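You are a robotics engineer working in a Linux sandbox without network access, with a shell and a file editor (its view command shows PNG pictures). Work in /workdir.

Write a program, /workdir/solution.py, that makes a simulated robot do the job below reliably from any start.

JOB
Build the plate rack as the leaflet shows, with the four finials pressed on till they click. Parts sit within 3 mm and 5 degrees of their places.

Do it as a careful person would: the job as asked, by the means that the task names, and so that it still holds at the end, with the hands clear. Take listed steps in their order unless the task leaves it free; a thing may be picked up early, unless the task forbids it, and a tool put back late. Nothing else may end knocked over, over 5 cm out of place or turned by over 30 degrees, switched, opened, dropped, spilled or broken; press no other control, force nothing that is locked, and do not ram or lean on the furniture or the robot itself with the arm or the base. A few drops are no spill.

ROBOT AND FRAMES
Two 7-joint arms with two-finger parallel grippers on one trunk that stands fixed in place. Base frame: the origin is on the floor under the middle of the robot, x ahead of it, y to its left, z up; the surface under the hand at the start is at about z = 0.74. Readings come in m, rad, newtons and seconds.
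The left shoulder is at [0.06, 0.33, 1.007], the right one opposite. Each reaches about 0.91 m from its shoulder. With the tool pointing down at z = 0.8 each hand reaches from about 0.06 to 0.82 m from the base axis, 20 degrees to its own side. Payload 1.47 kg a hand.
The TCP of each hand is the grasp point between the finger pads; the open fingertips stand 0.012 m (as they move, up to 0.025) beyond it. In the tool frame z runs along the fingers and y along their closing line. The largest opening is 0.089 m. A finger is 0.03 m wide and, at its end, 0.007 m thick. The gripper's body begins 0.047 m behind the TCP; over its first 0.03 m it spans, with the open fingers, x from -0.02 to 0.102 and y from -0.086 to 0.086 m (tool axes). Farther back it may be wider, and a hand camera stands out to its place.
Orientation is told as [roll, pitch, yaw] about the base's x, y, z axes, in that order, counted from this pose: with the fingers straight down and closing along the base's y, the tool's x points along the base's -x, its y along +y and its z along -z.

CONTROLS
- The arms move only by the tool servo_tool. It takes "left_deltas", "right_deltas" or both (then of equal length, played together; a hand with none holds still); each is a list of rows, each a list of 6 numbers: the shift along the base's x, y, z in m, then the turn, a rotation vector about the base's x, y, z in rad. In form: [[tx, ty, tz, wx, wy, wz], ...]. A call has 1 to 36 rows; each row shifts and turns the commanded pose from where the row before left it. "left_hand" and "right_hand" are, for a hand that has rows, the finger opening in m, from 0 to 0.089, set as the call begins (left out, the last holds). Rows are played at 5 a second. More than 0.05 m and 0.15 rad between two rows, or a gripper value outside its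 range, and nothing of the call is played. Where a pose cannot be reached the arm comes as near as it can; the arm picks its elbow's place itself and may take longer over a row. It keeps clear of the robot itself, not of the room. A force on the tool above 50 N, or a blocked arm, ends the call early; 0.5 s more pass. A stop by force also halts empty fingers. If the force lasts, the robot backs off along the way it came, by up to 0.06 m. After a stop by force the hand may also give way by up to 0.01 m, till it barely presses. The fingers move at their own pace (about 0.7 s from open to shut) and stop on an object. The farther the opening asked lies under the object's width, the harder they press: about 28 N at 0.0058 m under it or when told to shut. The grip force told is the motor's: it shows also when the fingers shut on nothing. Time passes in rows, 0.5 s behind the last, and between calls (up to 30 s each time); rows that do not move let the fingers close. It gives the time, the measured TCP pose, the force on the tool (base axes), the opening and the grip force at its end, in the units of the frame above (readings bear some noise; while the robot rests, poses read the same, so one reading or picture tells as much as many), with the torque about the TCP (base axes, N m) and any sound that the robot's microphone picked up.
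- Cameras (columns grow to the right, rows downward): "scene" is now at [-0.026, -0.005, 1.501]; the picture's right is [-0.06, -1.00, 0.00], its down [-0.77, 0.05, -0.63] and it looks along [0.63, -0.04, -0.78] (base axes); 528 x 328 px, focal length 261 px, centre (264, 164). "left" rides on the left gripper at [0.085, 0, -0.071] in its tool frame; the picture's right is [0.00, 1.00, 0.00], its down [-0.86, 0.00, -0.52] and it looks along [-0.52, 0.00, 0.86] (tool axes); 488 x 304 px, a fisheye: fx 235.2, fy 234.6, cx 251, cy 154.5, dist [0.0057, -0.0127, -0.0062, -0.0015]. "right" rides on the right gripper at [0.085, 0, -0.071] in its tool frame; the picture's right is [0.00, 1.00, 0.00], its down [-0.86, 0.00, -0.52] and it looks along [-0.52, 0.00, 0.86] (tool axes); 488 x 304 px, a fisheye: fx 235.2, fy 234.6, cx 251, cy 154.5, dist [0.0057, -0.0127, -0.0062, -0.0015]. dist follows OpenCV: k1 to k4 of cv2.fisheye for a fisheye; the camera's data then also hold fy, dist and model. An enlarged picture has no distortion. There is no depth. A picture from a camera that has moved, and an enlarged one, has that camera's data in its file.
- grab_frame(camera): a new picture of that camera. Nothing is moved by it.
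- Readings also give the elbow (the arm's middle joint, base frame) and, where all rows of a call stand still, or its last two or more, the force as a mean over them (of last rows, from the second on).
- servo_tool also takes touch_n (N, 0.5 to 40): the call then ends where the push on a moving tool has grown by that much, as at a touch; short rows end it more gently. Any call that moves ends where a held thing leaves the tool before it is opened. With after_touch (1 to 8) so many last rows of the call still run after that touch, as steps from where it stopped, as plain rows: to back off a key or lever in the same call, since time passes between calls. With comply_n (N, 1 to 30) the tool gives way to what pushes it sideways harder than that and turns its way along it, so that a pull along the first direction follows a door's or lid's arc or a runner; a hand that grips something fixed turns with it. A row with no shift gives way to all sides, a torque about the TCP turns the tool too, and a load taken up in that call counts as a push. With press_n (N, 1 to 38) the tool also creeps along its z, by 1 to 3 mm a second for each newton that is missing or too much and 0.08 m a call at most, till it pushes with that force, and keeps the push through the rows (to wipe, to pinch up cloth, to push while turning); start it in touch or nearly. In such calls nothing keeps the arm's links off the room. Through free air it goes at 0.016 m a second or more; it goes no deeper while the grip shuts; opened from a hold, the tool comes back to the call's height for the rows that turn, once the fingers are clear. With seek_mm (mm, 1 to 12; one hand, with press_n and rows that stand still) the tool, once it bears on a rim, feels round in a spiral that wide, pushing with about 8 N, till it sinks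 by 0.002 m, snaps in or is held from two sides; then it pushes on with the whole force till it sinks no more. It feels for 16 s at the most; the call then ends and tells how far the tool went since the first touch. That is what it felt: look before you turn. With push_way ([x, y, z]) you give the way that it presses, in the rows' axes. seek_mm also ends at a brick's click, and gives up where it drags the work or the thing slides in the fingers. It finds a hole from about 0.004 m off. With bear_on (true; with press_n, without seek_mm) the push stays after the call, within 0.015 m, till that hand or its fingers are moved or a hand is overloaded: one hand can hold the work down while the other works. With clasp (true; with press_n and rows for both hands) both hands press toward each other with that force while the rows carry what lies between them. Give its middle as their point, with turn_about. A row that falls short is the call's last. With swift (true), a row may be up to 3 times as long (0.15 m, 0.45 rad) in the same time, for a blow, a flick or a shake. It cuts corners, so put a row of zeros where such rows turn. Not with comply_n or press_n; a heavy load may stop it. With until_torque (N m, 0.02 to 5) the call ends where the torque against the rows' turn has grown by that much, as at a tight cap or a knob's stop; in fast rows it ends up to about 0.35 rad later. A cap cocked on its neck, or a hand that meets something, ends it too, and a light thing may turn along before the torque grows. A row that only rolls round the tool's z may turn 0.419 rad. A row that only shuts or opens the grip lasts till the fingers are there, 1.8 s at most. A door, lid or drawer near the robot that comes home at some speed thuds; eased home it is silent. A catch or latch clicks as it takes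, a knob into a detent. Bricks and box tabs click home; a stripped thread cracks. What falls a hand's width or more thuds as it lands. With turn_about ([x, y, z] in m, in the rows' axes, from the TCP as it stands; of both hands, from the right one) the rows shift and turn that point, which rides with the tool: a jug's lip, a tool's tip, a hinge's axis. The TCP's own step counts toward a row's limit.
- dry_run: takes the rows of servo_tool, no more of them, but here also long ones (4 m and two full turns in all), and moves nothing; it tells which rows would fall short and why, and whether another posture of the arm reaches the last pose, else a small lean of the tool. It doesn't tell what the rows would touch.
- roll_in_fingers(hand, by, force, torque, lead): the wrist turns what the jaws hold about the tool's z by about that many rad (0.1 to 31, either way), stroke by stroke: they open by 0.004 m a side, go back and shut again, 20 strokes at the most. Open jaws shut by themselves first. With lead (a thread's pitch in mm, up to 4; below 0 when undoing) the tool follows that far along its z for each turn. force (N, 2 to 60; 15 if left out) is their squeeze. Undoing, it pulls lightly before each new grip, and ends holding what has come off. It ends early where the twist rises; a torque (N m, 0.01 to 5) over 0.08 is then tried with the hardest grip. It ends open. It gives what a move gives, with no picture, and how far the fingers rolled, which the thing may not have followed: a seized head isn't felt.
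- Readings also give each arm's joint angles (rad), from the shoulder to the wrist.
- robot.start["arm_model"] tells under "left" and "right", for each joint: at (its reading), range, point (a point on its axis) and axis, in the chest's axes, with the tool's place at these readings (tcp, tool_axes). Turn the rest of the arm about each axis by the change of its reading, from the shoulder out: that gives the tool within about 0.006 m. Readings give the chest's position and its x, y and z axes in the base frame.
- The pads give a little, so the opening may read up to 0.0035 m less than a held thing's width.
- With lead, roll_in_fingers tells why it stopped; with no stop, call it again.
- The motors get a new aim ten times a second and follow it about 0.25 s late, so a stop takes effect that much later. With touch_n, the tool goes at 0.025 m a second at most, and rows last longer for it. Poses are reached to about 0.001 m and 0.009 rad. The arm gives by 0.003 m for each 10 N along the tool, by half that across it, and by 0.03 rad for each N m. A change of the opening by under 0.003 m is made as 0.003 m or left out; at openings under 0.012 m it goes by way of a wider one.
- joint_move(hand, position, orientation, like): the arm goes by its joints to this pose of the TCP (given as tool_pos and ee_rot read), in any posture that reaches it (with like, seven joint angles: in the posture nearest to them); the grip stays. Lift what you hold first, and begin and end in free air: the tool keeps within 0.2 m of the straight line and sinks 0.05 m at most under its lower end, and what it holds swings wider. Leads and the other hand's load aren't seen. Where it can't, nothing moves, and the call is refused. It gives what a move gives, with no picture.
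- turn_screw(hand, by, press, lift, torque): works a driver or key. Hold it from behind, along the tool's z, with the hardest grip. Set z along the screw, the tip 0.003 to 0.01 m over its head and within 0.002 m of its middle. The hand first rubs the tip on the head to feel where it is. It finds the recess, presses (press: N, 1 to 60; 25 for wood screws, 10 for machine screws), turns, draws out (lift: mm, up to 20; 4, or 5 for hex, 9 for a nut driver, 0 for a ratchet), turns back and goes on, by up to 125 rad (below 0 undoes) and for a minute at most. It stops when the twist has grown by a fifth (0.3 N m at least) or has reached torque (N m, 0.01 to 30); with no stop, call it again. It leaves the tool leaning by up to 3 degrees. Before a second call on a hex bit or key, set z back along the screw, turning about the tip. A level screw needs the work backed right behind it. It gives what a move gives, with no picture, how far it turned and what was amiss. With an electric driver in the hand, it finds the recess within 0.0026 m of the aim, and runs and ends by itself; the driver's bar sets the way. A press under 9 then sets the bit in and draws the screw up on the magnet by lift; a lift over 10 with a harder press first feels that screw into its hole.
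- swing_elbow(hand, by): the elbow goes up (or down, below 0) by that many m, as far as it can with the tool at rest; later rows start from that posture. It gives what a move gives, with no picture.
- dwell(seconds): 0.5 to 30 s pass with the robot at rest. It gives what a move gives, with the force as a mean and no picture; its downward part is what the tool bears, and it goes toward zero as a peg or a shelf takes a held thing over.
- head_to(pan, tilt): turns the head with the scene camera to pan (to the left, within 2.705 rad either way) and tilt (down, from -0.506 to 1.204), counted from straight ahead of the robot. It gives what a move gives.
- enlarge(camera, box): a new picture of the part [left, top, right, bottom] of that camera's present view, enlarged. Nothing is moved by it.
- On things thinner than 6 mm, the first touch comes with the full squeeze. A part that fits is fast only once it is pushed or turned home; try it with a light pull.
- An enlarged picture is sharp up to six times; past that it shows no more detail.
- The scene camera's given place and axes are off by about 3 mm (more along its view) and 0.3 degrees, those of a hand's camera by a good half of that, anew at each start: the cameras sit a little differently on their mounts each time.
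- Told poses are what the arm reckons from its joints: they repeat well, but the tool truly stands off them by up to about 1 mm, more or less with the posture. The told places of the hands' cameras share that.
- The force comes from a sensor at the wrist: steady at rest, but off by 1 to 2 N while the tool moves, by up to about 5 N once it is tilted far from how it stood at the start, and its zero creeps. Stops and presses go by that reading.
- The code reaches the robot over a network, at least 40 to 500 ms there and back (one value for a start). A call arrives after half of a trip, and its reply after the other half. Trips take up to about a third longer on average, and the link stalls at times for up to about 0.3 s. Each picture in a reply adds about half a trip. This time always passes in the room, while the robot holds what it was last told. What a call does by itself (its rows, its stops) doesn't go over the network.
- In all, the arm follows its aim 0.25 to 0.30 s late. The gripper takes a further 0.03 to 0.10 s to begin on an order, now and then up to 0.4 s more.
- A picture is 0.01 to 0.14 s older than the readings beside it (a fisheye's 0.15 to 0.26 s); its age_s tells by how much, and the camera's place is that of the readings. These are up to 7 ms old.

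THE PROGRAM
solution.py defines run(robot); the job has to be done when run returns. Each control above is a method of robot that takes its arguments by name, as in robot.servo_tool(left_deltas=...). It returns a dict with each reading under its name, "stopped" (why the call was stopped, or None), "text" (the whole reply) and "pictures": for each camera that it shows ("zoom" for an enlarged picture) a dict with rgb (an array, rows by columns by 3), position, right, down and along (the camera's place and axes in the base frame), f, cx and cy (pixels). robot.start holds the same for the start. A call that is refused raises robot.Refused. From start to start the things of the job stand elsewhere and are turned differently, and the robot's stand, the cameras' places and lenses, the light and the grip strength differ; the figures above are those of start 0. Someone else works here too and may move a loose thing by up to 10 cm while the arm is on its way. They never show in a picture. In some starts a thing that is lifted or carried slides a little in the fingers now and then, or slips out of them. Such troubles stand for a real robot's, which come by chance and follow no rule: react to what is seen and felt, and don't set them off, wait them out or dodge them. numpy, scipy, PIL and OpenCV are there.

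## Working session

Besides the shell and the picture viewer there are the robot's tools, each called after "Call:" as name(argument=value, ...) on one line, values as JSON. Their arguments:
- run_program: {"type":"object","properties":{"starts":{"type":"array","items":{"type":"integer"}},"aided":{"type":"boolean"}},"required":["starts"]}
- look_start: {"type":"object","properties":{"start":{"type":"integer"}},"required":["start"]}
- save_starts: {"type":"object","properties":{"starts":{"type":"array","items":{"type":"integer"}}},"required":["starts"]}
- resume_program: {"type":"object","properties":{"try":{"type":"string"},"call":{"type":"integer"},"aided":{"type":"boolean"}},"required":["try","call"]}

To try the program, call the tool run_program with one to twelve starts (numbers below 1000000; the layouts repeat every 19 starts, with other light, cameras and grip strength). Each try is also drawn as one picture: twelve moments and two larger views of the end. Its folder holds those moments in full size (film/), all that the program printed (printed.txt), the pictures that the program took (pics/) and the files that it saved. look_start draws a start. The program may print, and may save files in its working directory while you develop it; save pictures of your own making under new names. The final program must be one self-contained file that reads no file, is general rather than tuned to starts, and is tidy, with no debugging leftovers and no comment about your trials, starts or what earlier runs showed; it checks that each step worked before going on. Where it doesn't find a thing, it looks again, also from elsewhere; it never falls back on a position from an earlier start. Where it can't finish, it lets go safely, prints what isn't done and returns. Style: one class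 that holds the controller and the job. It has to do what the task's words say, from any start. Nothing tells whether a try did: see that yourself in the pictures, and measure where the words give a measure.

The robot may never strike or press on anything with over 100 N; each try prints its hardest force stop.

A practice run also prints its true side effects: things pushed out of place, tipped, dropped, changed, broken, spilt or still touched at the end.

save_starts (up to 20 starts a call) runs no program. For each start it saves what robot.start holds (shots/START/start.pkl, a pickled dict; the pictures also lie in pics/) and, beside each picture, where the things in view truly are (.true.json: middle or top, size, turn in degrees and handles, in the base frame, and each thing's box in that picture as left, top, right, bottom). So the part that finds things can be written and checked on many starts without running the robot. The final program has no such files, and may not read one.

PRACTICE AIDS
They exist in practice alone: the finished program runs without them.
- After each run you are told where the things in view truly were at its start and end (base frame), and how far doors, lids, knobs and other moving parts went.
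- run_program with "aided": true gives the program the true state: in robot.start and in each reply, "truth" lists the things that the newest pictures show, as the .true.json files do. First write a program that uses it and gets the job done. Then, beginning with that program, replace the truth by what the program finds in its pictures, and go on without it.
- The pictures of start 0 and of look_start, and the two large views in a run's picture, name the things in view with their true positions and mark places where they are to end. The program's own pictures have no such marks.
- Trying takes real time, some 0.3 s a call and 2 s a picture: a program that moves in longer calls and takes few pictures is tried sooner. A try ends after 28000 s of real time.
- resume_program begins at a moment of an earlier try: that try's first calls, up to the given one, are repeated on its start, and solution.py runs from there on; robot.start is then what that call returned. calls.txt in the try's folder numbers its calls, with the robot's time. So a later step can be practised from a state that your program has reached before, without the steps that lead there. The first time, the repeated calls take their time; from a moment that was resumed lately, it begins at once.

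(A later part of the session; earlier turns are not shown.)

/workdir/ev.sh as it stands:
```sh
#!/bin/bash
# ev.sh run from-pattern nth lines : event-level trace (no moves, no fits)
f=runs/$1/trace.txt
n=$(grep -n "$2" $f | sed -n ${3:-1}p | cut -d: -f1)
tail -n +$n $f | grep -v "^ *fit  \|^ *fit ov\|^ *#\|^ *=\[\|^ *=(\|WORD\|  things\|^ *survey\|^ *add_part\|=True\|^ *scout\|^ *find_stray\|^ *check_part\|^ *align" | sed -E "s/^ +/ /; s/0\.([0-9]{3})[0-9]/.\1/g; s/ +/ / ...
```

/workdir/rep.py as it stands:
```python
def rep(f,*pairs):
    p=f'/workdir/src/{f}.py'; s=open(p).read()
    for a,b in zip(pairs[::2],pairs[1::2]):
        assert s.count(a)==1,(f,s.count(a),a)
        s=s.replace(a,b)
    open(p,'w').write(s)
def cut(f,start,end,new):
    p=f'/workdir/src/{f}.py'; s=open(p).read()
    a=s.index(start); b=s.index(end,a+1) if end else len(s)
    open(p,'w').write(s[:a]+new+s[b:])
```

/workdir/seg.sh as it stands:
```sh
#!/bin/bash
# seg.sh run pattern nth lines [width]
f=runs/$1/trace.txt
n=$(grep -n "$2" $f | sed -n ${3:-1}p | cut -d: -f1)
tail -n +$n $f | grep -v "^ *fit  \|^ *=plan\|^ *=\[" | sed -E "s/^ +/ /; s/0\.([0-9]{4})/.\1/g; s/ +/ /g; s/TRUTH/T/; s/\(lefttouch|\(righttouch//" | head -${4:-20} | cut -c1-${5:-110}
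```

Call:
run_program(starts=[57,59,60,63,64,65,69,70,72,75], aided=true)

```text
start 57: the program ran to its end; ended at 1493 s after 934 calls; force stops 0; side effects: pr dowel4 is still touched; picture: runs/022_start57/film.png
truly, at the start (base frame, m): plate rack base middle [0.694, 0.003, 0.751], turned -89.0 degrees; corner post middle [0.703, 0.369, 0.818], turned -90.0 degrees; corner post middle [0.703, 0.323, 0.818], turned -90.0 degrees; corner post middle [0.703, 0.277, 0.818], turned -90.0 degrees; corner post middle [0.703, 0.231, 0.818], turned -90.0 degrees; dowel middle [0.655, 0.369, 0.804], turned -90.0 degrees; dowel middle [0.655, 0.323, 0.804], turned -90.0 degrees; dowel middle [0.655, 0.277, 0.804], turned -90.0 degrees; dowel middle [0.655, 0.231, 0.804], turned -90.0 degrees; dowel middle [0.607, 0.369, 0.804], turned -90.0 degrees; dowel middle [0.607, 0.323, 0.804], turned -90.0 degrees; dowel middle [0.607, 0.277, 0.804], turned -90.0 degrees; dowel middle [0.607, 0.231, 0.804], turned -90.0 degrees; drilled top rail middle [0.715, -0.223, 0.76], turned 0.0 degrees; walnut cap strip middle [0.717, -0.327, 0.756], turned 1.0 degrees; drilled top rail middle [0.715, -0.281, 0.76], turned 0.0 degrees
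truly, at the end (base frame, m): plate rack base middle [0.635, 0.002, 0.751], turned -90.0 degrees; corner post middle [0.585, 0.127, 0.814], turned -118.0 degrees; corner post middle [0.586, -0.123, 0.814], turned 84.0 degrees; corner post middle [0.685, 0.126, 0.814], turned -103.0 degrees; corner post middle [0.686, -0.124, 0.814], turned -117.0 degrees; dowel middle [0.655, 0.369, 0.804], turned -90.0 degrees; dowel middle [0.655, 0.323, 0.804], turned -90.0 degrees; dowel middle [0.655, 0.277, 0.804], turned -90.0 degrees; dowel middle [0.685, -0.023, 0.929], turned -96.0 degrees; dowel middle [0.363, 0.539, 0.798], turned 88.0 degrees; dowel middle [0.425, 0.132, 0.746], turned -138.0 degrees; dowel middle [0.686, -0.024, 0.805], turned -33.0 degrees; dowel middle [0.686, -0.074, 0.805], turned -114.0 degrees; drilled top rail middle [0.686, 0.001, 0.855], turned 90.0 degrees; walnut cap strip middle [0.717, -0.327, 0.756], turned 1.0 degrees; drilled top rail middle [0.585, 0.001, 0.855], turned 90.0 degrees
INJ post.
a dowel slipped out of the fingers.
INJ dowel.
the dowel does not go into its place.
the dowel does not go into its place.
the dowel does not go into its place.
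a dowel slipped out of the fingers.
GAVE UP dowel the same step failed again and again
the dowel does not go into its place.
the dowel does not go into its place.
the dowel does not go into its place.
a dowel slipped out of the fingers.
the dowel does not go into its place.
GAVE UP dowel the same step failed again and again
The rack is built.
real 1879 cpu 187 MB 353

start 59: the program ran to its end; ended at 2515 s after 1253 calls; force stops 0; side effects: pr dowel2 is still touched; picture: runs/022_start59/film.png
truly, at the start (base frame, m): plate rack base middle [0.664, -0.047, 0.751], turned 83.0 degrees; corner post middle [0.603, 0.319, 0.818], turned -90.0 degrees; corner post middle [0.603, 0.273, 0.818], turned -90.0 degrees; corner post middle [0.603, 0.227, 0.818], turned -90.0 degrees; corner post middle [0.603, 0.181, 0.818], turned -90.0 degrees; dowel middle [0.555, 0.319, 0.804], turned -90.0 degrees; dowel middle [0.555, 0.273, 0.804], turned -90.0 degrees; dowel middle [0.555, 0.227, 0.804], turned -90.0 degrees; dowel middle [0.555, 0.181, 0.804], turned -90.0 degrees; dowel middle [0.507, 0.319, 0.804], turned -90.0 degrees; dowel middle [0.507, 0.273, 0.804], turned -90.0 degrees; dowel middle [0.507, 0.227, 0.804], turned -90.0 degrees; dowel middle [0.507, 0.181, 0.804], turned -90.0 degrees; drilled top rail middle [0.417, -0.236, 0.748], turned 81.0 degrees; walnut cap strip middle [0.615, -0.389, 0.756], turned 0.0 degrees; drilled top rail middle [0.615, -0.331, 0.76], turned 0.0 degrees
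truly, at the end (base frame, m): plate rack base middle [0.621, -0.021, 0.751], turned 83.0 degrees; corner post middle [0.586, 0.11, 0.814], turned -108.0 degrees; corner post middle [0.556, -0.139, 0.814], turned -127.0 degrees; corner post middle [0.686, 0.097, 0.814], turned -101.0 degrees; corner post middle [0.655, -0.151, 0.814], turned -115.0 degrees; dowel middle [0.555, 0.319, 0.804], turned -90.0 degrees; dowel middle [0.576, 0.01, 0.936], turned 136.0 degrees; dowel middle [0.679, 0.048, 0.805], turned -103.0 degrees; dowel middle [0.673, -0.002, 0.805], turned -103.0 degrees; dowel middle [0.667, -0.052, 0.805], turned -119.0 degrees; dowel middle [0.62, -0.025, 0.768], turned 149.0 degrees; dowel middle [0.561, -0.09, 0.772], turned 84.0 degrees; dowel middle [0.661, -0.102, 0.805], turned -119.0 degrees; drilled top rail middle [0.553, 0.006, 0.776], turned 57.0 degrees; walnut cap strip middle [0.615, -0.389, 0.756], turned 0.0 degrees; drilled top rail middle [0.67, -0.027, 0.855], turned 83.0 degrees
INJ post.
INJ dowel.
the dowel does not sit in its place.
INJ dowel.
the dowel does not go down.
the dowel does not go down.
the dowel does not go down.
the dowel does not go down.
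the dowel does not go down.
the dowel does not sit in its place.
there is no free way for the right hand.
there is no free way for the right hand.
the dowel does not sit in its place.
the fingers met something on their way to a dowel.
the fingers met something on their way to a dowel.
a dowel slipped out of the fingers.
a dowel is not where it was seen.
the dowel in the hand and the rack cannot be made out.
GAVE UP dowel the same step failed again and again
The rack is built.
real 3422 cpu 698 MB 353

start 60: the program ran to its end; ended at 1688 s after 1027 calls; force stops 0; side effects: none; picture: runs/022_start60/film.png
truly, at the start (base frame, m): plate rack base middle [0.591, -0.078, 0.751], turned 90.0 degrees; corner post middle [0.603, 0.319, 0.818], turned -90.0 degrees; corner post middle [0.603, 0.273, 0.818], turned -90.0 degrees; corner post middle [0.603, 0.227, 0.818], turned -90.0 degrees; corner post middle [0.603, 0.181, 0.818], turned -90.0 degrees; dowel middle [0.555, 0.319, 0.804], turned -90.0 degrees; dowel middle [0.555, 0.273, 0.804], turned -90.0 degrees; dowel middle [0.555, 0.227, 0.804], turned -90.0 degrees; dowel middle [0.555, 0.181, 0.804], turned -90.0 degrees; dowel middle [0.507, 0.319, 0.804], turned -90.0 degrees; dowel middle [0.507, 0.273, 0.804], turned -90.0 degrees; dowel middle [0.507, 0.227, 0.804], turned -90.0 degrees; dowel middle [0.507, 0.181, 0.804], turned -90.0 degrees; drilled top rail middle [0.615, -0.273, 0.76], turned 0.0 degrees; walnut cap strip middle [0.576, -0.395, 0.756], turned 2.0 degrees; drilled top rail middle [0.615, -0.331, 0.76], turned 0.0 degrees
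truly, at the end (base frame, m): plate rack base middle [0.579, -0.066, 0.751], turned 90.0 degrees; corner post middle [0.53, 0.059, 0.814], turned -119.0 degrees; corner post middle [0.528, -0.19, 0.814], turned -132.0 degrees; corner post middle [0.63, 0.059, 0.814], turned -104.0 degrees; corner post middle [0.628, -0.191, 0.814], turned -120.0 degrees; dowel middle [0.53, 0.009, 0.806], turned -123.0 degrees; dowel middle [0.529, -0.041, 0.805], turned -120.0 degrees; dowel middle [0.529, -0.091, 0.805], turned -120.0 degrees; dowel middle [0.529, -0.141, 0.805], turned -146.0 degrees; dowel middle [0.629, 0.009, 0.805], turned -117.0 degrees; dowel middle [0.629, -0.041, 0.805], turned -117.0 degrees; dowel middle [0.629, -0.091, 0.805], turned -119.0 degrees; dowel middle [0.629, -0.141, 0.805], turned -124.0 degrees; drilled top rail middle [0.529, -0.066, 0.855], turned 90.0 degrees; walnut cap strip middle [0.529, -0.066, 0.867], turned 90.0 degrees; drilled top rail middle [0.629, -0.066, 0.855], turned 90.0 degrees
INJ dowel.
INJ strip.
INJ strip.
INJ finial.
INJ finial.
The rack is built.
real 2620 cpu 184 MB 377

start 63: the program ran to its end; ended at 2233 s after 1146 calls; force stops 0; side effects: none; picture: runs/022_start63/film.png
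truly, at the start (base frame, m): plate rack base middle [0.705, 0.132, 0.751], turned -92.0 degrees; corner post middle [0.603, 0.469, 0.818], turned -90.0 degrees; corner post middle [0.603, 0.423, 0.818], turned -90.0 degrees; corner post middle [0.603, 0.377, 0.818], turned -90.0 degrees; corner post middle [0.603, 0.331, 0.818], turned -90.0 degrees; dowel middle [0.555, 0.469, 0.804], turned -90.0 degrees; dowel middle [0.555, 0.423, 0.804], turned -90.0 degrees; dowel middle [0.555, 0.377, 0.804], turned -90.0 degrees; dowel middle [0.555, 0.331, 0.804], turned -90.0 degrees; dowel middle [0.507, 0.469, 0.804], turned -90.0 degrees; dowel middle [0.507, 0.423, 0.804], turned -90.0 degrees; dowel middle [0.507, 0.377, 0.804], turned -90.0 degrees; dowel middle [0.507, 0.331, 0.804], turned -90.0 degrees; drilled top rail middle [0.552, -0.143, 0.76], turned 173.0 degrees; walnut cap strip middle [0.615, -0.239, 0.756], turned 0.0 degrees; drilled top rail middle [0.588, -0.375, 0.748], turned -15.0 degrees
truly, at the end (base frame, m): plate rack base middle [0.599, 0.082, 0.751], turned -88.0 degrees; corner post middle [0.546, 0.206, 0.814], turned -143.0 degrees; corner post middle [0.553, -0.044, 0.814], turned -137.0 degrees; corner post middle [0.645, 0.208, 0.814], turned -106.0 degrees; corner post middle [0.653, -0.041, 0.814], turned -122.0 degrees; dowel middle [0.547, 0.156, 0.805], turned -125.0 degrees; dowel middle [0.548, 0.106, 0.805], turned -126.0 degrees; dowel middle [0.55, 0.056, 0.805], turned -125.0 degrees; dowel middle [0.647, 0.158, 0.805], turned -108.0 degrees; dowel middle [0.551, 0.006, 0.805], turned -22.0 degrees; dowel middle [0.648, 0.109, 0.805], turned -122.0 degrees; dowel middle [0.65, 0.059, 0.805], turned -122.0 degrees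; dowel middle [0.651, 0.009, 0.805], turned -119.0 degrees; drilled top rail middle [0.649, 0.083, 0.855], turned -88.0 degrees; walnut cap strip middle [0.649, 0.084, 0.867], turned 92.0 degrees; drilled top rail middle [0.549, 0.081, 0.855], turned 92.0 degrees
INJ post.
INJ post.
INJ rail.
there is no free way for the right hand.
INJ dowel.
a dowel is not where it was seen.
a dowel is not where it was seen.
INJ strip.
the right hand did not reach its place.
The rack is built.
real 3219 cpu 196 MB 383

start 64: the program ran to its end; ended at 2336 s after 1330 calls; force stops 0; side effects: pr strip1 on the floor; pr finial2 is still touched; picture: runs/022_start64/film.png
truly, at the start (base frame, m): plate rack base middle [0.6, 0.065, 0.751], turned 94.0 degrees; corner post middle [0.603, 0.469, 0.818], turned -90.0 degrees; corner post middle [0.603, 0.423, 0.818], turned -90.0 degrees; corner post middle [0.603, 0.377, 0.818], turned -90.0 degrees; corner post middle [0.603, 0.331, 0.818], turned -90.0 degrees; dowel middle [0.555, 0.469, 0.804], turned -90.0 degrees; dowel middle [0.555, 0.423, 0.804], turned -90.0 degrees; dowel middle [0.555, 0.377, 0.804], turned -90.0 degrees; dowel middle [0.555, 0.331, 0.804], turned -90.0 degrees; dowel middle [0.507, 0.469, 0.804], turned -90.0 degrees; dowel middle [0.507, 0.423, 0.804], turned -90.0 degrees; dowel middle [0.507, 0.377, 0.804], turned -90.0 degrees; dowel middle [0.507, 0.331, 0.804], turned -90.0 degrees; drilled top rail middle [0.615, -0.123, 0.76], turned 0.0 degrees; walnut cap strip middle [0.612, -0.242, 0.756], turned 2.0 degrees; drilled top rail middle [0.615, -0.181, 0.76], turned 0.0 degrees
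truly, at the end (base frame, m): plate rack base middle [0.602, 0.064, 0.751], turned 94.0 degrees; corner post middle [0.542, 0.189, 0.815], turned -118.0 degrees; corner post middle [0.558, -0.061, 0.815], turned -142.0 degrees; corner post middle [0.643, 0.192, 0.814], turned -108.0 degrees; corner post middle [0.66, -0.057, 0.814], turned -122.0 degrees; dowel middle [0.542, 0.142, 0.82], turned -128.0 degrees; dowel middle [0.545, 0.092, 0.82], turned -128.0 degrees; dowel middle [0.549, 0.043, 0.82], turned -142.0 degrees; dowel middle [0.555, -0.011, 0.82], turned -111.0 degrees; dowel middle [0.646, 0.142, 0.805], turned -123.0 degrees; dowel middle [0.65, 0.092, 0.805], turned -124.0 degrees; dowel middle [0.654, 0.043, 0.805], turned -123.0 degrees; dowel middle [0.657, -0.007, 0.805], turned -120.0 degrees; drilled top rail middle [0.549, 0.067, 0.869], turned -87.0 degrees; walnut cap strip middle [0.324, -0.313, 0.004], turned -104.0 degrees; drilled top rail middle [0.652, 0.067, 0.855], turned 94.0 degrees
INJ rail.
there is no free way for the right hand.
INJ rail.
a rail slipped out of the fingers.
the dowel does not go down.
the dowel does not go down.
the dowel does not go down.
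INJ dowel.
INJ strip.
there is no free way for the right hand.
there is no free way for the right hand.
a strip slipped out of the fingers.
INJ strip.
GAVE UP strip the same step failed again and again
a strip is nowhere to be seen.
the finial does not sit in its place.
the finial in the hand and the rack cannot be made out.
it found no way there; nothing moved.
it found no way there; nothing moved.
it found no way there; nothing moved.
it found no way there; nothing moved.
GAVE UP finial the same step failed again and again
The rack is built.
real 3350 cpu 265 MB 374

start 65: the program ran to its end; ended at 509 s after 253 calls; force stops 0; side effects: none; picture: runs/022_start65/film.png
truly, at the start (base frame, m): plate rack base middle [0.634, 0.025, 0.751], turned -96.0 degrees; corner post middle [0.603, 0.369, 0.818], turned -90.0 degrees; corner post middle [0.603, 0.323, 0.818], turned -90.0 degrees; corner post middle [0.603, 0.277, 0.818], turned -90.0 degrees; corner post middle [0.603, 0.231, 0.818], turned -90.0 degrees; dowel middle [0.555, 0.369, 0.804], turned -90.0 degrees; dowel middle [0.555, 0.323, 0.804], turned -90.0 degrees; dowel middle [0.555, 0.277, 0.804], turned -90.0 degrees; dowel middle [0.555, 0.231, 0.804], turned -90.0 degrees; dowel middle [0.507, 0.369, 0.804], turned -90.0 degrees; dowel middle [0.507, 0.323, 0.804], turned -90.0 degrees; dowel middle [0.507, 0.277, 0.804], turned -90.0 degrees; dowel middle [0.507, 0.231, 0.804], turned -90.0 degrees; drilled top rail middle [0.584, -0.216, 0.76], turned -6.0 degrees; walnut cap strip middle [0.612, -0.335, 0.756], turned 3.0 degrees; drilled top rail middle [0.615, -0.281, 0.76], turned 0.0 degrees
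truly, at the end (base frame, m): 
INJ post.
INJ rail.
INJ rail.
the fingers met something on their way to a rail.
the fingers met something on their way to a rail.
the fingers met something on their way to a rail.
GAVE UP rail the same step failed again and again
The rack is built.
real 552 cpu 82 MB 370

start 69: the program ran to its end; ended at 2624 s after 1425 calls; force stops 0; side effects: none; picture: runs/022_start69/film.png
truly, at the start (base frame, m): plate rack base middle [0.707, -0.01, 0.751], turned -69.0 degrees; corner post middle [0.653, 0.319, 0.818], turned -90.0 degrees; corner post middle [0.653, 0.273, 0.818], turned -90.0 degrees; corner post middle [0.653, 0.227, 0.818], turned -90.0 degrees; corner post middle [0.653, 0.181, 0.818], turned -90.0 degrees; dowel middle [0.605, 0.319, 0.804], turned -90.0 degrees; dowel middle [0.605, 0.273, 0.804], turned -90.0 degrees; dowel middle [0.605, 0.227, 0.804], turned -90.0 degrees; dowel middle [0.605, 0.181, 0.804], turned -90.0 degrees; dowel middle [0.557, 0.319, 0.804], turned -90.0 degrees; dowel middle [0.557, 0.273, 0.804], turned -90.0 degrees; dowel middle [0.557, 0.227, 0.804], turned -90.0 degrees; dowel middle [0.557, 0.181, 0.804], turned -90.0 degrees; drilled top rail middle [0.665, -0.273, 0.76], turned 0.0 degrees; walnut cap strip middle [0.668, -0.381, 0.756], turned -3.0 degrees; drilled top rail middle [0.665, -0.331, 0.76], turned 0.0 degrees
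truly, at the end (base frame, m): plate rack base middle [0.577, -0.033, 0.751], turned -70.0 degrees; corner post middle [0.429, 0.152, 0.752], turned 63.0 degrees; corner post middle [0.598, -0.24, 0.758], turned -166.0 degrees; corner post middle [0.581, 0.101, 0.814], turned 99.0 degrees; corner post middle [0.667, -0.133, 0.814], turned -120.0 degrees; dowel middle [0.296, -0.477, 0.777], turned 132.0 degrees; dowel middle [0.309, -0.592, 0.752], turned -27.0 degrees; dowel middle [0.356, -0.612, 0.751], turned -28.0 degrees; dowel middle [0.401, -0.63, 0.751], turned -29.0 degrees; dowel middle [0.598, 0.055, 0.805], turned -116.0 degrees; dowel middle [0.615, 0.008, 0.805], turned -113.0 degrees; dowel middle [0.632, -0.039, 0.805], turned -114.0 degrees; dowel middle [0.649, -0.086, 0.805], turned -114.0 degrees; drilled top rail middle [0.624, -0.016, 0.855], turned 110.0 degrees; walnut cap strip middle [0.53, -0.05, 0.773], turned 110.0 degrees; drilled top rail middle [0.352, -0.557, 0.755], turned 158.0 degrees
the fingers missed the holes of the base.
INJ post.
INJ post.
INJ dowel.
INJ dowel.
the dowel does not sit in its place.
the dowel does not go into its place.
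the dowel does not go into its place.
a dowel is not where it was seen.
a dowel is nowhere to be seen.
a dowel is nowhere to be seen.
GAVE UP dowel the same step failed again and again
INJ strip.
the strip does not sit in its place.
the base is not to be seen.
the base is not to be seen.
the base is not to be seen.
the base is not to be seen.
GAVE UP strip the same step failed again and again
The rack is not finished: the base is not to be seen. Still to be fitted: strip x 1, finial x 4.
the base is not to be seen.
real 3445 cpu 311 MB 367

start 70: the program ran to its end; ended at 1950 s after 1159 calls; force stops 0; side effects: none; picture: runs/022_start70/film.png
truly, at the start (base frame, m): plate rack base middle [0.62, 0.117, 0.751], turned -87.0 degrees; corner post middle [0.603, 0.469, 0.818], turned -90.0 degrees; corner post middle [0.603, 0.423, 0.818], turned -90.0 degrees; corner post middle [0.603, 0.377, 0.818], turned -90.0 degrees; corner post middle [0.603, 0.331, 0.818], turned -90.0 degrees; dowel middle [0.555, 0.469, 0.804], turned -90.0 degrees; dowel middle [0.555, 0.423, 0.804], turned -90.0 degrees; dowel middle [0.555, 0.377, 0.804], turned -90.0 degrees; dowel middle [0.555, 0.331, 0.804], turned -90.0 degrees; dowel middle [0.507, 0.469, 0.804], turned -90.0 degrees; dowel middle [0.507, 0.423, 0.804], turned -90.0 degrees; dowel middle [0.507, 0.377, 0.804], turned -90.0 degrees; dowel middle [0.507, 0.331, 0.804], turned -90.0 degrees; drilled top rail middle [0.593, -0.108, 0.76], turned -165.0 degrees; walnut cap strip middle [0.615, -0.239, 0.756], turned 0.0 degrees; drilled top rail middle [0.688, -0.187, 0.76], turned 0.0 degrees
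truly, at the end (base frame, m): plate rack base middle [0.576, 0.093, 0.751], turned -87.0 degrees; corner post middle [0.52, 0.215, 0.814], turned -119.0 degrees; corner post middle [0.533, -0.035, 0.814], turned -138.0 degrees; corner post middle [0.62, 0.22, 0.814], turned -117.0 degrees; corner post middle [0.633, -0.03, 0.814], turned -122.0 degrees; dowel middle [0.523, 0.165, 0.805], turned -124.0 degrees; dowel middle [0.525, 0.115, 0.805], turned -126.0 degrees; dowel middle [0.528, 0.065, 0.805], turned -127.0 degrees; dowel middle [0.531, 0.015, 0.805], turned -124.0 degrees; dowel middle [0.622, 0.17, 0.805], turned -121.0 degrees; dowel middle [0.625, 0.12, 0.805], turned -122.0 degrees; dowel middle [0.628, 0.07, 0.805], turned -123.0 degrees; dowel middle [0.63, 0.021, 0.805], turned -119.0 degrees; drilled top rail middle [0.527, 0.089, 0.855], turned -87.0 degrees; walnut cap strip middle [0.627, 0.095, 0.867], turned 93.0 degrees; drilled top rail middle [0.626, 0.095, 0.855], turned 93.0 degrees
INJ post.
INJ rail.
a rail slipped out of the fingers.
a rail is not where it was seen.
the fingers did not close on a strip.
INJ strip.
INJ finial.
a finial is not where it was seen.
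The rack is built.
real 2835 cpu 201 MB 380

start 72: the program ran to its end; ended at 2535 s after 1356 calls; force stops 0; side effects: pr finial2 on the floor; picture: runs/022_start72/film.png
truly, at the start (base frame, m): plate rack base middle [0.62, 0.115, 0.751], turned 92.0 degrees; corner post middle [0.603, 0.519, 0.818], turned -90.0 degrees; corner post middle [0.603, 0.473, 0.818], turned -90.0 degrees; corner post middle [0.603, 0.427, 0.818], turned -90.0 degrees; corner post middle [0.603, 0.381, 0.818], turned -90.0 degrees; dowel middle [0.555, 0.519, 0.804], turned -90.0 degrees; dowel middle [0.555, 0.473, 0.804], turned -90.0 degrees; dowel middle [0.555, 0.427, 0.804], turned -90.0 degrees; dowel middle [0.555, 0.381, 0.804], turned -90.0 degrees; dowel middle [0.507, 0.519, 0.804], turned -90.0 degrees; dowel middle [0.507, 0.473, 0.804], turned -90.0 degrees; dowel middle [0.507, 0.427, 0.804], turned -90.0 degrees; dowel middle [0.507, 0.381, 0.804], turned -90.0 degrees; drilled top rail middle [0.615, -0.073, 0.76], turned 0.0 degrees; walnut cap strip middle [0.612, -0.195, 0.756], turned 2.0 degrees; drilled top rail middle [0.491, -0.131, 0.758], turned -4.0 degrees
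truly, at the end (base frame, m): plate rack base middle [0.516, 0.158, 0.751], turned 92.0 degrees; corner post middle [0.462, 0.282, 0.814], turned -116.0 degrees; corner post middle [0.471, 0.032, 0.814], turned -92.0 degrees; corner post middle [0.562, 0.285, 0.814], turned -105.0 degrees; corner post middle [0.571, 0.035, 0.814], turned -125.0 degrees; dowel middle [0.464, 0.231, 0.805], turned -124.0 degrees; dowel middle [0.466, 0.181, 0.805], turned -125.0 degrees; dowel middle [0.468, 0.131, 0.805], turned -127.0 degrees; dowel middle [0.563, 0.235, 0.805], turned -107.0 degrees; dowel middle [0.469, 0.081, 0.805], turned -88.0 degrees; dowel middle [0.565, 0.185, 0.805], turned -122.0 degrees; dowel middle [0.567, 0.135, 0.805], turned -123.0 degrees; dowel middle [0.569, 0.085, 0.806], turned -123.0 degrees; drilled top rail middle [0.467, 0.156, 0.855], turned -88.0 degrees; walnut cap strip middle [0.467, 0.157, 0.867], turned 92.0 degrees; drilled top rail middle [0.566, 0.16, 0.855], turned -88.0 degrees
INJ post.
INJ rail.
INJ dowel.
INJ strip.
INJ finial.
a finial is nowhere to be seen.
a finial is nowhere to be seen.
a finial is nowhere to be seen.
a finial is nowhere to be seen.
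GAVE UP finial the same step failed again and again
The rack is built.
real 3291 cpu 319 MB 374

start 75: the program ran to its end; ended at 3105 s after 1513 calls; force stops 0; side effects: pr finial3 on the floor; picture: runs/022_start75/film.png
truly, at the start (base frame, m): plate rack base middle [0.75, 0.108, 0.751], turned -73.0 degrees; corner post middle [0.703, 0.469, 0.818], turned -90.0 degrees; corner post middle [0.703, 0.423, 0.818], turned -90.0 degrees; corner post middle [0.703, 0.377, 0.818], turned -90.0 degrees; corner post middle [0.703, 0.331, 0.818], turned -90.0 degrees; dowel middle [0.655, 0.469, 0.804], turned -90.0 degrees; dowel middle [0.655, 0.423, 0.804], turned -90.0 degrees; dowel middle [0.655, 0.377, 0.804], turned -90.0 degrees; dowel middle [0.655, 0.331, 0.804], turned -90.0 degrees; dowel middle [0.607, 0.469, 0.804], turned -90.0 degrees; dowel middle [0.607, 0.423, 0.804], turned -90.0 degrees; dowel middle [0.607, 0.377, 0.804], turned -90.0 degrees; dowel middle [0.607, 0.331, 0.804], turned -90.0 degrees; drilled top rail middle [0.661, -0.079, 0.754], turned 2.0 degrees; walnut cap strip middle [0.715, -0.239, 0.756], turned 0.0 degrees; drilled top rail middle [0.796, -0.18, 0.76], turned -6.0 degrees
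truly, at the end (base frame, m): plate rack base middle [0.529, 0.101, 0.751], turned -74.0 degrees; corner post middle [0.445, 0.207, 0.814], turned -71.0 degrees; corner post middle [0.541, 0.235, 0.814], turned -109.0 degrees; corner post middle [0.516, -0.033, 0.814], turned -118.0 degrees; corner post middle [0.612, -0.005, 0.814], turned -121.0 degrees; dowel middle [0.459, 0.159, 0.805], turned -125.0 degrees; dowel middle [0.473, 0.111, 0.805], turned -131.0 degrees; dowel middle [0.487, 0.063, 0.805], turned -128.0 degrees; dowel middle [0.502, 0.015, 0.805], turned -125.0 degrees; dowel middle [0.598, 0.043, 0.805], turned -129.0 degrees; dowel middle [0.555, 0.187, 0.805], turned -116.0 degrees; dowel middle [0.569, 0.139, 0.805], turned -116.0 degrees; dowel middle [0.583, 0.091, 0.805], turned -114.0 degrees; drilled top rail middle [0.48, 0.087, 0.855], turned 106.0 degrees; walnut cap strip middle [0.576, 0.116, 0.867], turned 107.0 degrees; drilled top rail middle [0.576, 0.115, 0.855], turned 106.0 degrees
INJ post.
INJ post.
a dowel is not where it was seen.
INJ rail.
a dowel is not where it was seen.
INJ strip.
INJ finial.
a finial is nowhere to be seen.
a finial is nowhere to be seen.
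a finial is nowhere to be seen.
a finial is nowhere to be seen.
a finial is nowhere to be seen.
GAVE UP finial the same step failed again and again
The rack is built.
real 3680 cpu 398 MB 378
```

```bash
cd /workdir; cp -r src src_bak_ctx7; ./ev.sh 022_start57 "pick dowel" 1 48 140
```

```text
 pick dowel@[.607 .231 .745 y-90.0 l0.0] [.685 -.073 .747 y90.0 l0.0] plan(right c=0.15 o=0.033 w=0.013 )
 T dowel [0.607 0.231 0.839] y-90 t0 [0.782, 0.897]
 insert (-.075,-.050,.008)
 T dowel [ 0.745 -0.038 0.934] y-114 t0 [0.877, 0.992]
 T dowel [ 0.685 -0.072 0.933] y-113 t0 [0.876, 0.991]
 T dowel [ 0.686 -0.072 0.929] y-113 t0 [0.871, 0.986]
 T dowel [ 0.687 -0.073 0.917] y-113 t0 [0.859, 0.975]
 T dowel [ 0.686 -0.074 0.914] y-114 t0 [0.856, 0.972]
 T dowel [ 0.686 -0.074 0.91 ] y-113 t0 [0.852, 0.967]
 T dowel [ 0.686 -0.074 0.907] y-113 t0 [0.849, 0.964]
 tamp dowel@[.686 -.072 .858 y90.1 l0.0] .022
 T dowel [ 0.686 -0.074 0.904] y-113 t0 [0.846, 0.962]
 T dowel [ 0.686 -0.074 0.899] y-113 t1 [0.842, 0.957]
 T dowel [ 0.686 -0.074 0.89 ] y-113 t1 [0.832, 0.948]
 T dowel [ 0.686 -0.074 0.878] y-113 t1 [0.82, 0.935]
 T dowel [ 0.686 -0.074 0.866] y-114 t0 [0.808, 0.924]
 T dowel [ 0.686 -0.074 0.854] y-113 t1 [0.796, 0.912]
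 T dowel [ 0.686 -0.074 0.842] y-114 t1 [0.784, 0.9]
 T dowel [ 0.686 -0.074 0.83 ] y-113 t1 [0.773, 0.888]
 T dowel [ 0.687 -0.074 0.825] y-113 t1 [0.768, 0.883]
 tamp dowel@[.686 -.072 .767 y90.1 l0.0]
 T dowel [ 0.687 -0.073 0.819] y-113 t2 [0.761, 0.877]
 T dowel [ 0.686 -0.074 0.815] y-113 t1 [0.757, 0.873]
 T dowel [ 0.686 -0.074 0.809] y-114 t1 [0.751, 0.867]
 T dowel [ 0.685 -0.074 0.805] y-113 t1 [0.747, 0.862]
 check_seat dowel@[.686 -.072 .746 y90.1 l0.0]
 pick dowel@[.607 .277 .745 y-90.0 l0.0] [.685 -.023 .747 y90.0 l0.0] plan(left c=0.05 o=0.033 w=0.013 )
 T dowel [0.607 0.277 0.839] y-90 t1 [0.781, 0.896]
 insert (-.025,-.050,.008)
 T dowel [0.77 0.127 0.746] y23 t90 [0.738, 0.755]
 SOUND heard: thud
PRINT Trouble: a dowel slipped out of the fingers.
recover
 T dowel [0.795 0.137 0.746] y23 t90 [0.738, 0.755]
 hunt dowel
 =dowel@[.818 .084 .746 y-156.7 l90.1]
 =dowel@[.773 .190 .746 y23.2 l90.1]
 settle dowel@[.773 .190 .746 y23.2 l90.1]
 shift_aside dowel@[.818 .084 .745 y23.2 l89.9]
 pick dowel@[.818 .084 .745 y23.2 l89.9] [.513 .180 .739 y0.0 l0.0] plan(left c=1.96 o=0.033 w=0.013 )
 T dowel [0.795 0.137 0.781] y23 t90 [0.772, 0.79]
 set_down [.513 .180 .739 y0.0 l0.0]
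 T dowel [0.513 0.183 0.821] y-74 t176 [0.763, 0.879]
 T dowel [0.514 0.183 0.817] y-74 t176 [0.759, 0.875]
 T dowel [0.514 0.182 0.798] y-74 t176 [0.74, 0.856]
 T dowel [0.515 0.187 0.798] y-74 t179 [0.74, 0.855]
 pick dowel@[.515 .185 .739 y0.0 l0.0] [.685 -.023 .747 y90.0 l0.0] plan(left c=0.00 o=0.033 w=0.013 )
 T dowel [0.515 0.186 0.832] y-74 t180 [0.775, 0.89]
```

```bash
cd /workdir && ./ev.sh 022_start57 "pick dowel" 4 42 140; ./seg.sh 022_start57 "INJECT dowel" 1 30 150 | grep -v "^ #"
```

```text
 pick dowel@[.515 .185 .739 y0.0 l0.0] [.685 -.023 .747 y90.0 l0.0] plan(left c=0.00 o=0.033 w=0.013 )
 T dowel [0.515 0.186 0.832] y-74 t180 [0.775, 0.89]
 insert (-.025,-.050,.008)
 T dowel [ 0.685 -0.025 0.967] y-86 t180 [0.91, 1.025]
 INJECT dowel@[.685 -.024 .908 y89.7 l0.2]
 T dowel [ 0.685 -0.024 0.805] y-33 t180 [0.747, 0.862]
PRINT Trouble: INJ dowel.
recover
 hunt dowel
 =dowel@[.567 .030 .763 y0.2 l90.2]
 =False
 pick dowel@[.607 .323 .745 y-89.9 l0.0] [.685 -.023 .747 y90.0 l0.0] plan(left c=0.05 o=0.033 w=0.013 )
 T dowel [0.607 0.324 0.838] y-90 t1 [0.781, 0.896]
 insert (-.025,-.050,.008)
 T dowel [0.755 0.098 0.935] y-119 t1 [0.877, 0.993]
 T dowel [ 0.687 -0.023 0.934] y-119 t0 [0.877, 0.992]
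 T dowel [ 0.684 -0.024 0.934] y-119 t0 [0.876, 0.991]
 T dowel [ 0.685 -0.024 0.929] y-119 t0 [0.871, 0.986]
 T dowel [ 0.685 -0.024 0.92 ] y-119 t0 [0.862, 0.977]
 T dowel [ 0.545 -0.023 0.934] y-119 t0 [0.876, 0.991]
PRINT Trouble: the dowel does not go into its place.
recover
 T dowel [ 0.684 -0.023 0.958] y-118 t0 [0.9, 1.016]
 T dowel [0.226 0.547 0.979] y-60 t21 [0.923, 1.035]
 put_away
 set_down [.363 .540 .739 y0.0 l0.0]
 T dowel [0.361 0.54 0.821] y-128 t1 [0.763, 0.879]
 T dowel [0.362 0.539 0.817] y-128 t0 [0.759, 0.875]
 T dowel [0.362 0.539 0.798] y-128 t0 [0.74, 0.855]
 pick dowel@[.362 .540 .739 y-0.0 l0.0] [.685 -.023 .747 y90.0 l0.0] plan(left c=0.42 o=0.033 w=0.013 )
 T dowel [0.362 0.539 0.833] y-128 t1 [0.775, 0.891]
 insert (-.025,-.050,.008)
 T dowel [0.753 0.099 0.933] y97 t1 [0.875, 0.991]
PRINT Trouble: the dowel does not go into its place.
recover
 put_away
 set_down [.363 .540 .739 y0.0 l0.0]
 pick dowel@[.363 .540 .739 y-0.0 l0.0] [.685 -.023 .747 y90.0 l0.0] plan(left c=0.65 o=0.033 w=0.013 )
 insert (-.025,-.050,.008)
PRINT Trouble: the dowel does not go into its place.
recover
 T dowel [0.23 0.549 0.979] y149 t19 [0.922, 1.037]
 INJECT dowel@[.6859 -.0242 .9085 y89.7 l0.2]
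 T dowel [ 0.685 -0.024 0.805] y-33 t180 [0.747, 0.862]
PRINT Trouble: INJ dowel.
recover t=604
 survey t=607
 things base@[.6352 .0017 .7393 y90.0 l0.0] holder@[.6554 .3005 .7393 y-89.9 l0.0] strip@[.7199 -.3276 .7482 y1.0 l0.9] strip@[.7461 -.4296 .7491 y-0.
add_part dowel t=612
 hunt dowel t=612
 scout [ .6859 -.0242 .7593] .2000 t=612
 =(ns,ns,ns)
 find_stray (ns,ns,ns) dowel [ .6859 -.0242 .7593] .2500 .5500 t=630
 fit ov072 dowel q0.20 n95 d[-0.8 0.8 4.5 -1.8 18.6 -0. ]
 fit ov073 dowel q0.21 n96 d[ -1. -1. -4.9 12.5 -18.1 0. ]
 fit ov074 dowel q0.32 n98 d[ 1. -1. -3.7 10.3 38.7 -0. ]
 fit ov075 dowel q0.29 n95 d[ 1. 0.8 3.7 10. -41.8 0. ]
 scout [.7579 .3459 .7593] .2000 t=630
 =(ns,ns,ns)
 find_stray (ns,ns,ns) dowel [.7579 .3459 .7593] .2500 .5500 t=654
```

```bash
cd /workdir && ./ev.sh 022_start59 "INJECT dowel" 1 200 120 | awk '/^ T /{n++; if(n>5) next} !/^ T /{n=0} {print}' | head -75
```

```text
 INJECT dowel@[.507 .227 .872 y109.6 l0.1]
 T dowel [0.425 0.265 0.759] y32 t76 [0.739, 0.78]
 SOUND heard: thud
PRINT Trouble: INJ dowel.
recover
 T dowel [0.421 0.267 0.746] y92 t90 [0.74, 0.753]
 hunt dowel
 =dowel@[.363 .265 .747 y92.2 l90.4]
 =dowel@[.478 .269 .749 y92.0 l90.6]
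 settle dowel@[.478 .269 .749 y92.0 l90.6]
 shift_aside dowel@[.363 .265 .747 y92.0 l89.4]
 pick dowel@[.363 .265 .747 y92.0 l89.4] [.420 .327 .747 y-90.0 l90.0] plan(left c=2.34 o=0.033 w=0.013 )
 T dowel [0.421 0.269 0.781] y94 t90 [0.775, 0.788]
 set_down [.420 .327 .747 y-90.0 l90.0]
 T dowel [0.421 0.269 0.77 ] y17 t90 [0.764, 0.777]
 T dowel [0.421 0.269 0.767] y15 t90 [0.76, 0.773]
 T dowel [0.421 0.27 0.746] y1 t90 [0.74, 0.753]
 pick dowel@[.418 .327 .747 y90.1 l90.0] [.560 -.088 .748 y83.0 l0.0] plan(left c=1.76 o=0.033 w=0.013 )
 T dowel [0.418 0.27 0.781] y0 t90 [0.773, 0.79]
 insert (-.075,.050,.008)
 T dowel [ 0.474 -0.038 0.934] y2 t0 [0.877, 0.992]
 T dowel [ 0.561 -0.089 0.934] y2 t0 [0.876, 0.992]
 T dowel [ 0.561 -0.089 0.929] y2 t0 [0.872, 0.987]
 T dowel [ 0.561 -0.09 0.917] y2 t0 [0.859, 0.975]
 T dowel [ 0.561 -0.089 0.914] y1 t0 [0.856, 0.972]
 tamp dowel@[.560 -.088 .859 y83.1 l0.0] .022
 T dowel [ 0.569 -0.095 0.976] y-14 t56 [0.937, 1.015]
 T rail [ 0.574 -0.002 0.952] y55 t55 [0.919, 0.985]
 T dowel [ 0.569 -0.095 0.881] y-14 t55 [0.841, 0.92]
 T rail [ 0.574 -0.003 0.856] y55 t55 [0.823, 0.888]
 T dowel [ 0.569 -0.095 0.892] y-14 t55 [0.853, 0.931]
 tamp dowel@[.560 -.088 .769 y83.1 l0.0]
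 T dowel [ 0.558 -0.086 0.884] y-11 t61 [0.85, 0.919]
 T rail [0.562 0.008 0.864] y54 t60 [0.832, 0.896]
 T dowel [ 0.558 -0.086 0.858] y-11 t61 [0.823, 0.893]
 T rail [0.562 0.008 0.837] y54 t60 [0.806, 0.869]
 T dowel [ 0.558 -0.086 0.868] y-12 t61 [0.833, 0.903]
 check_seat dowel@[.560 -.088 .746 y83.1 l0.0]
PRINT Trouble: the dowel does not sit in its place.
recover
 T dowel [ 0.576 -0.095 0.772] y82 t94 [0.761, 0.783]
 T rail [0.573 0.001 0.776] y54 t91 [0.762, 0.79]
 finish dowel@[.560 -.087 .746 y83.0 l0.0]
 hunt dowel
 =dowel@[.619 .051 .777 y144.6 l89.8]
 =dowel@[.637 -.138 .770 y-126.9 l86.1]
 settle dowel@[.637 -.138 .770 y-126.9 l86.1]
 shift_aside dowel@[.637 -.138 .770 y-126.9 l86.1]
 =False
 pick dowel@[.506 .274 .746 y-90.1 l0.0] [.666 -.050 .748 y83.1 l0.0] plan(left c=0.00 o=0.033 w=0.013 )
 T dowel [0.507 0.274 0.839] y-90 t1 [0.781, 0.897]
 insert (-.025,-.050,.008)
 T dowel [0.634 0.015 0.959] y-110 t1 [0.902, 1.017]
 INJECT dowel@[.635 .015 .902 y87.9 l0.4]
 T dowel [ 0.619 -0.025 0.768] y149 t90 [0.759, 0.777]
 SOUND heard: thud
PRINT Trouble: INJ dowel.
recover
 hunt dowel
 =dowel@[.648 .026 .766 y150.6 l88.2]
 =dowel@[.602 .041 .790 y-35.4 l90.5]
 =dowel@[.648 .026 .769 y149.3 l90.1]
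 settle dowel@[.648 .026 .769 y149.3 l90.1]
 shift_aside dowel@[.589 -.072 .769 y149.3 l89.9]
 =False
 shift_aside dowel@[.635 -.140 .770 y-127.3 l86.1]
 =False
 pick dowel@[.507 .320 .746 y-90.0 l0.0] [.666 -.050 .748 y83.0 l0.0] plan(left c=0.05 o=0.033 w=0.013 )
 T dowel [0.507 0.319 0.839] y-90 t0 [0.782, 0.897]
 insert (-.025,-.050,.008)
 T dowel [ 0.526 -0.052 0.934] y-121 t0 [0.876, 0.992]
 T dowel [ 0.667 -0.052 0.933] y-121 t0 [0.876, 0.991]
 T dowel [ 0.666 -0.052 0.928] y-121 t0 [0.87, 0.986]
 T dowel [ 0.666 -0.051 0.917] y-121 t0 [0.859, 0.974]
 T dowel [ 0.666 -0.051 0.914] y-121 t1 [0.856, 0.972]
```

```bash
cd /workdir && ./seg.sh 022_start59 "pick dowel@\[0.418" 1 44 135 | tail -n +8
```

```text
 T dowel [0.418 0.27 0.781] y0 t90 [0.773, 0.79]
 #339 l n5 [.4186 .2719 .8048 h-89.7 t-26.8] F[-0.4 -0.1 -0.6] o.0128 j[0.7, 0.1, -0.4, 2.5, -0.6] 
 insert (-.0750,.0500,.0080) t=635
 align t=635
 T dowel [ 0.474 -0.038 0.934] y2 t0 [0.877, 0.992]
 #340 l n24 [.4521 -.0315 .9324 h-17.2 t63.3] F[-0.7 0.3 -0.6] o.0128 j[1.4, 0.3, -0.2, 2.4, 1.0] 
 #341 l n3 [.4523 -.0326 .9346 h-17.4 t63.2] F[-0.5 0.4 -0.7] o.0128 j[1.4, 0.3, -0.2, 2.4, 1.1] 
 fit ov064 base q0.91 n856 d[ 0.4 0. -0. -0. -0. 0.5] | dowel q0.88 n94 d[ 1.5 -0.2 -0.5 0.2 -1.9 0.2]
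 T dowel [ 0.561 -0.089 0.934] y2 t0 [0.876, 0.992]
 #344 l n7 [.5388 -.0821 .9323 h-17.4 t63.2] F[-0.6 -0.1 -0.4] o.0128 j[1.3, 0.5, -0.3, 2.1, 1.0] 
 fit ov065 base q0.85 n589 d[ 0.3 -0. -0. 0. -0. -0.2] | dowel q0.70 n106 d[ 0.1 -0.3 0. 1.1 0.2 1.9]
 T dowel [ 0.561 -0.089 0.929] y2 t0 [0.872, 0.987]
 #347 l n3 [.5389 -.0823 .9274 h-17.4 t63.2] F[-0.4 0. -0.5] o.0128 j[1.3, 0.5, -0.3, 2.1, 1.0] 
 T dowel [ 0.561 -0.09 0.917] y2 t0 [0.859, 0.975]
 #348 l n7 T4.0 [.5388 -.0829 .9151 h-17.3 t63.5] F[-0.9 0.4 2.6] o.0128 j[1.2, 0.6, -0.3, 2.1, 1.0] 
 #349 l n2 [.5386 -.0825 .9149 h-17.2 t63.7] F[0.1 0.2 5. ] o.0128 j[1.2, 0.6, -0.3, 2.1, 1.0] 
 #350 l n2 [.5390 -.0825 .9149 h-17.2 t63.6] F[-0.3 0.7 8.5] o.0128 j[1.2, 0.6, -0.3, 2.1, 1.0] 
 #351 l n2 [.5389 -.0824 .9147 h-17.2 t63.7] F[-0.6 0.1 11.7] o.0128 j[1.2, 0.6, -0.3, 2.1, 1.0] 
 #352 l n2 [.5392 -.0822 .9144 h-17.1 t63.7] F[-0.2 0.4 14.8] o.0128 j[1.2, 0.6, -0.3, 2.1, 1.0] 
 T dowel [ 0.561 -0.089 0.914] y1 t0 [0.856, 0.972]
 #353 l n2 [.5388 -.0823 .9119 h-17.1 t63.4] F[-0.2 -0.2 16.1] o.0128 j[1.2, 0.6, -0.3, 2.1, 1.0] 
 #354 l n3 [.5387 -.0820 .9086 h-17.2 t63.6] F[-0.2 -0.6 17.5] o.0128 j[1.2, 0.6, -0.3, 2.1, 1.0] 
 #355 l n2 [.5393 -.0826 .9044 h-17.5 t63.0] F[-0.6 0.2 17.1] o.0128 j[1.2, 0.6, -0.3, 2.1, 1.0] 
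 #356 l n4 [.5388 -.0827 .9040 h-17.5 t63.2] F[-0.3 0.4 0.7] o.0128 j[1.2, 0.6, -0.3, 2.1, 1.0] 
 #357 l n1 [.5393 -.0831 .9044 h-17.5 t63.2] F[-0.5 0.1 -0.5] o.0212 j[1.2, 0.6, -0.3, 2.1, 1.0] 
 #358 l n5 [.5382 -.0827 .9306 h-17.5 t63.2] F[-0.5 0.3 -0.4] o.0212 j[1.3, 0.5, -0.3, 2.1, 1.0] 
 tamp dowel@[.5607 -.0883 .8597 y83.1 l0.0] .0220 t=661
 T dowel [ 0.569 -0.095 0.976] y-14 t56 [0.937, 1.015]
 T rail [ 0.574 -0.002 0.952] y55 t55 [0.919, 0.985]
 #359 l n17 [.5694 -.0955 1.0060 h-40.1 t5.9] F[-0.4 -0.2 -1.1] o.0124 j[1.2, 0.8, -1.0, 1.1, 0.7] 
 T dowel [ 0.569 -0.095 0.881] y-14 t55 [0.841, 0.92]
 T rail [ 0.574 -0.003 0.856] y55 t55 [0.823, 0.888]
 #360 l n24 T3.0 [.5695 -.0954 .9100 h-40.2 t5.9] F[-0.4 0.1 -1.4] o.0124 j[1.3, 0.9, -1.0, 1.3, 0.8] 
 T dowel [ 0.569 -0.095 0.892] y-14 t55 [0.853, 0.931]
 T rail [ 0.574 -0.003 0.867] y55 t55 [0.835, 0.899]
 #361 l n2 [.5695 -.0963 .9217 h-40.1 t6.0] F[-0.3 -0.1 -1.1] o.0124 j[1.3, 0.9, -1.0, 1.3, 0.7] 
 tamp dowel@[.5607 -.0883 .7695 y83.1 l0.0] t=672
```

```bash
cd /workdir && n=$(grep -n "does not go down" runs/022_start59/trace.txt | head -1 | cut -d: -f1); tail -n +$((n-44)) runs/022_start59/trace.txt | head -46 | sed -E "s/^ +/ /; s/0\.([0-9]{4})/.\1/g; s/ +/ /g; s/TRUTH/T/; s/ j\[.*\]//" | cut -c1-120 | awk 'NR<14 || NR>24'
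```

```text
 #491 l n2 [.6688 -.0523 .9931 h-32.2 t20.6] F[-0.5 0. 8.9] o0.0 
 #492 l n2 [.6692 -.0534 .9924 h-32.1 t20.2] F[-0.7 0.2 12.3] o0.0 
 T dowel [ 0.666 -0.051 0.904] y-120 t1 [0.847, 0.962]
 #493 l n2 [.6695 -.0528 .9902 h-32.1 t19.8] F[-0.7 0.1 12.6] o0.0 
 T dowel [ 0.666 -0.051 0.9 ] y-120 t1 [0.843, 0.958]
 #494 l n3 [.6696 -.0526 .9859 h-32.2 t19.8] F[-0.8 -0.1 12.5] o0.0 
 T dowel [ 0.666 -0.051 0.891] y-120 t1 [0.834, 0.949]
 #495 l n5 [.6698 -.0530 .9772 h-32.0 t20.3] F[-1. -0.1 12.7] o0.0 
 T dowel [ 0.666 -0.051 0.88 ] y-120 t1 [0.822, 0.938]
 #496 l n6 [.6700 -.0527 .9658 h-32.0 t19.9] F[-0.8 0. 12.8] o0.0 
 T dowel [ 0.666 -0.051 0.868] y-121 t1 [0.81, 0.926]
 #497 l n6 [.6696 -.0523 .9539 h-32.4 t20.3] F[-0.8 0.5 12.7] o0.0 
 T dowel [ 0.666 -0.051 0.855] y-120 t2 [0.798, 0.913]
 WORD stopped in row 4 (left hand): the force on the tool changed by as much as was asked; the commanded pose now lies o
 #505 l n7 T3.0 [.6733 -.0551 .9116 h-32.3 t11.7] F[-0.8 -0.1 -0.1] o0.0 STOP 4 (lefttouch 
 #506 l n2 [.6726 -.0547 .9111 h-32.3 t11.6] F[-0.2 -0.9 3.3] o0.0 
 #507 l n2 [.6737 -.0552 .9111 h-31.8 t11.4] F[-1.2 0.7 6.9] o0.0 
 #508 l n2 [.6732 -.0553 .9111 h-32.1 t11.6] F[-0.6 -0.6 9.3] o0.0 
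 #509 l n2 [.6726 -.0550 .9107 h-32.1 t11.7] F[-0.1 0. 12.5] o0.0 
 T dowel [ 0.667 -0.052 0.823] y-120 t2 [0.766, 0.881]
 #510 l n2 [.6733 -.0551 .9080 h-32.2 t11.7] F[-0.8 -0.8 12.6] o0.0 
 T dowel [ 0.668 -0.052 0.819] y-120 t3 [0.761, 0.877]
 #511 l n3 [.6729 -.0555 .9035 h-32.1 t11.0] F[-0.4 -1.1 13.5] o0.0 
 #512 l n3 [.6729 -.0554 .9036 h-32.0 t11.9] F[-1.9 0.2 18.2] o0.0 
 #513 l n2 [.6728 -.0557 .9035 h-32.4 t11.5] F[-1.6 0.2 22.3] o0.0 
 #514 l n2 [.6729 -.0556 .9035 h-32.3 t11.5] F[-1.9 0.2 24.7] o0.0 
 #515 l n2 [.6727 -.0553 .9034 h-31.9 t11.5] F[-2.5 0.2 27.8] o0.0 
 #516 l n2 [.6723 -.0550 .9034 h-32.1 t11.6] F[-2.3 -0.2 30.6] o0.0 
 #517 l n2 [.6722 -.0548 .9034 h-32.1 t11.8] F[-2.6 -0.7 33.8] o0.0 
 #518 l n2 [.6725 -.0551 .9034 h-32.1 t11.8] F[-3.7 1.2 37.3] o0.0 
 #519 l n2 [.6720 -.0550 .9032 h-32.1 t11.5] F[-3.3 -0.4 40.3] o0.0 
 #520 l n10 [.6722 -.0550 .9036 h-32.3 t11.7] F[-0.9 0.3 2.2] o0.0 
 #521 l n3 [.6735 -.0552 .9150 h-32.2 t11.7] F[-0.6 0. -0.5] o0.0 
PRINT Trouble: the dowel does not go down.
recover t=1063
```

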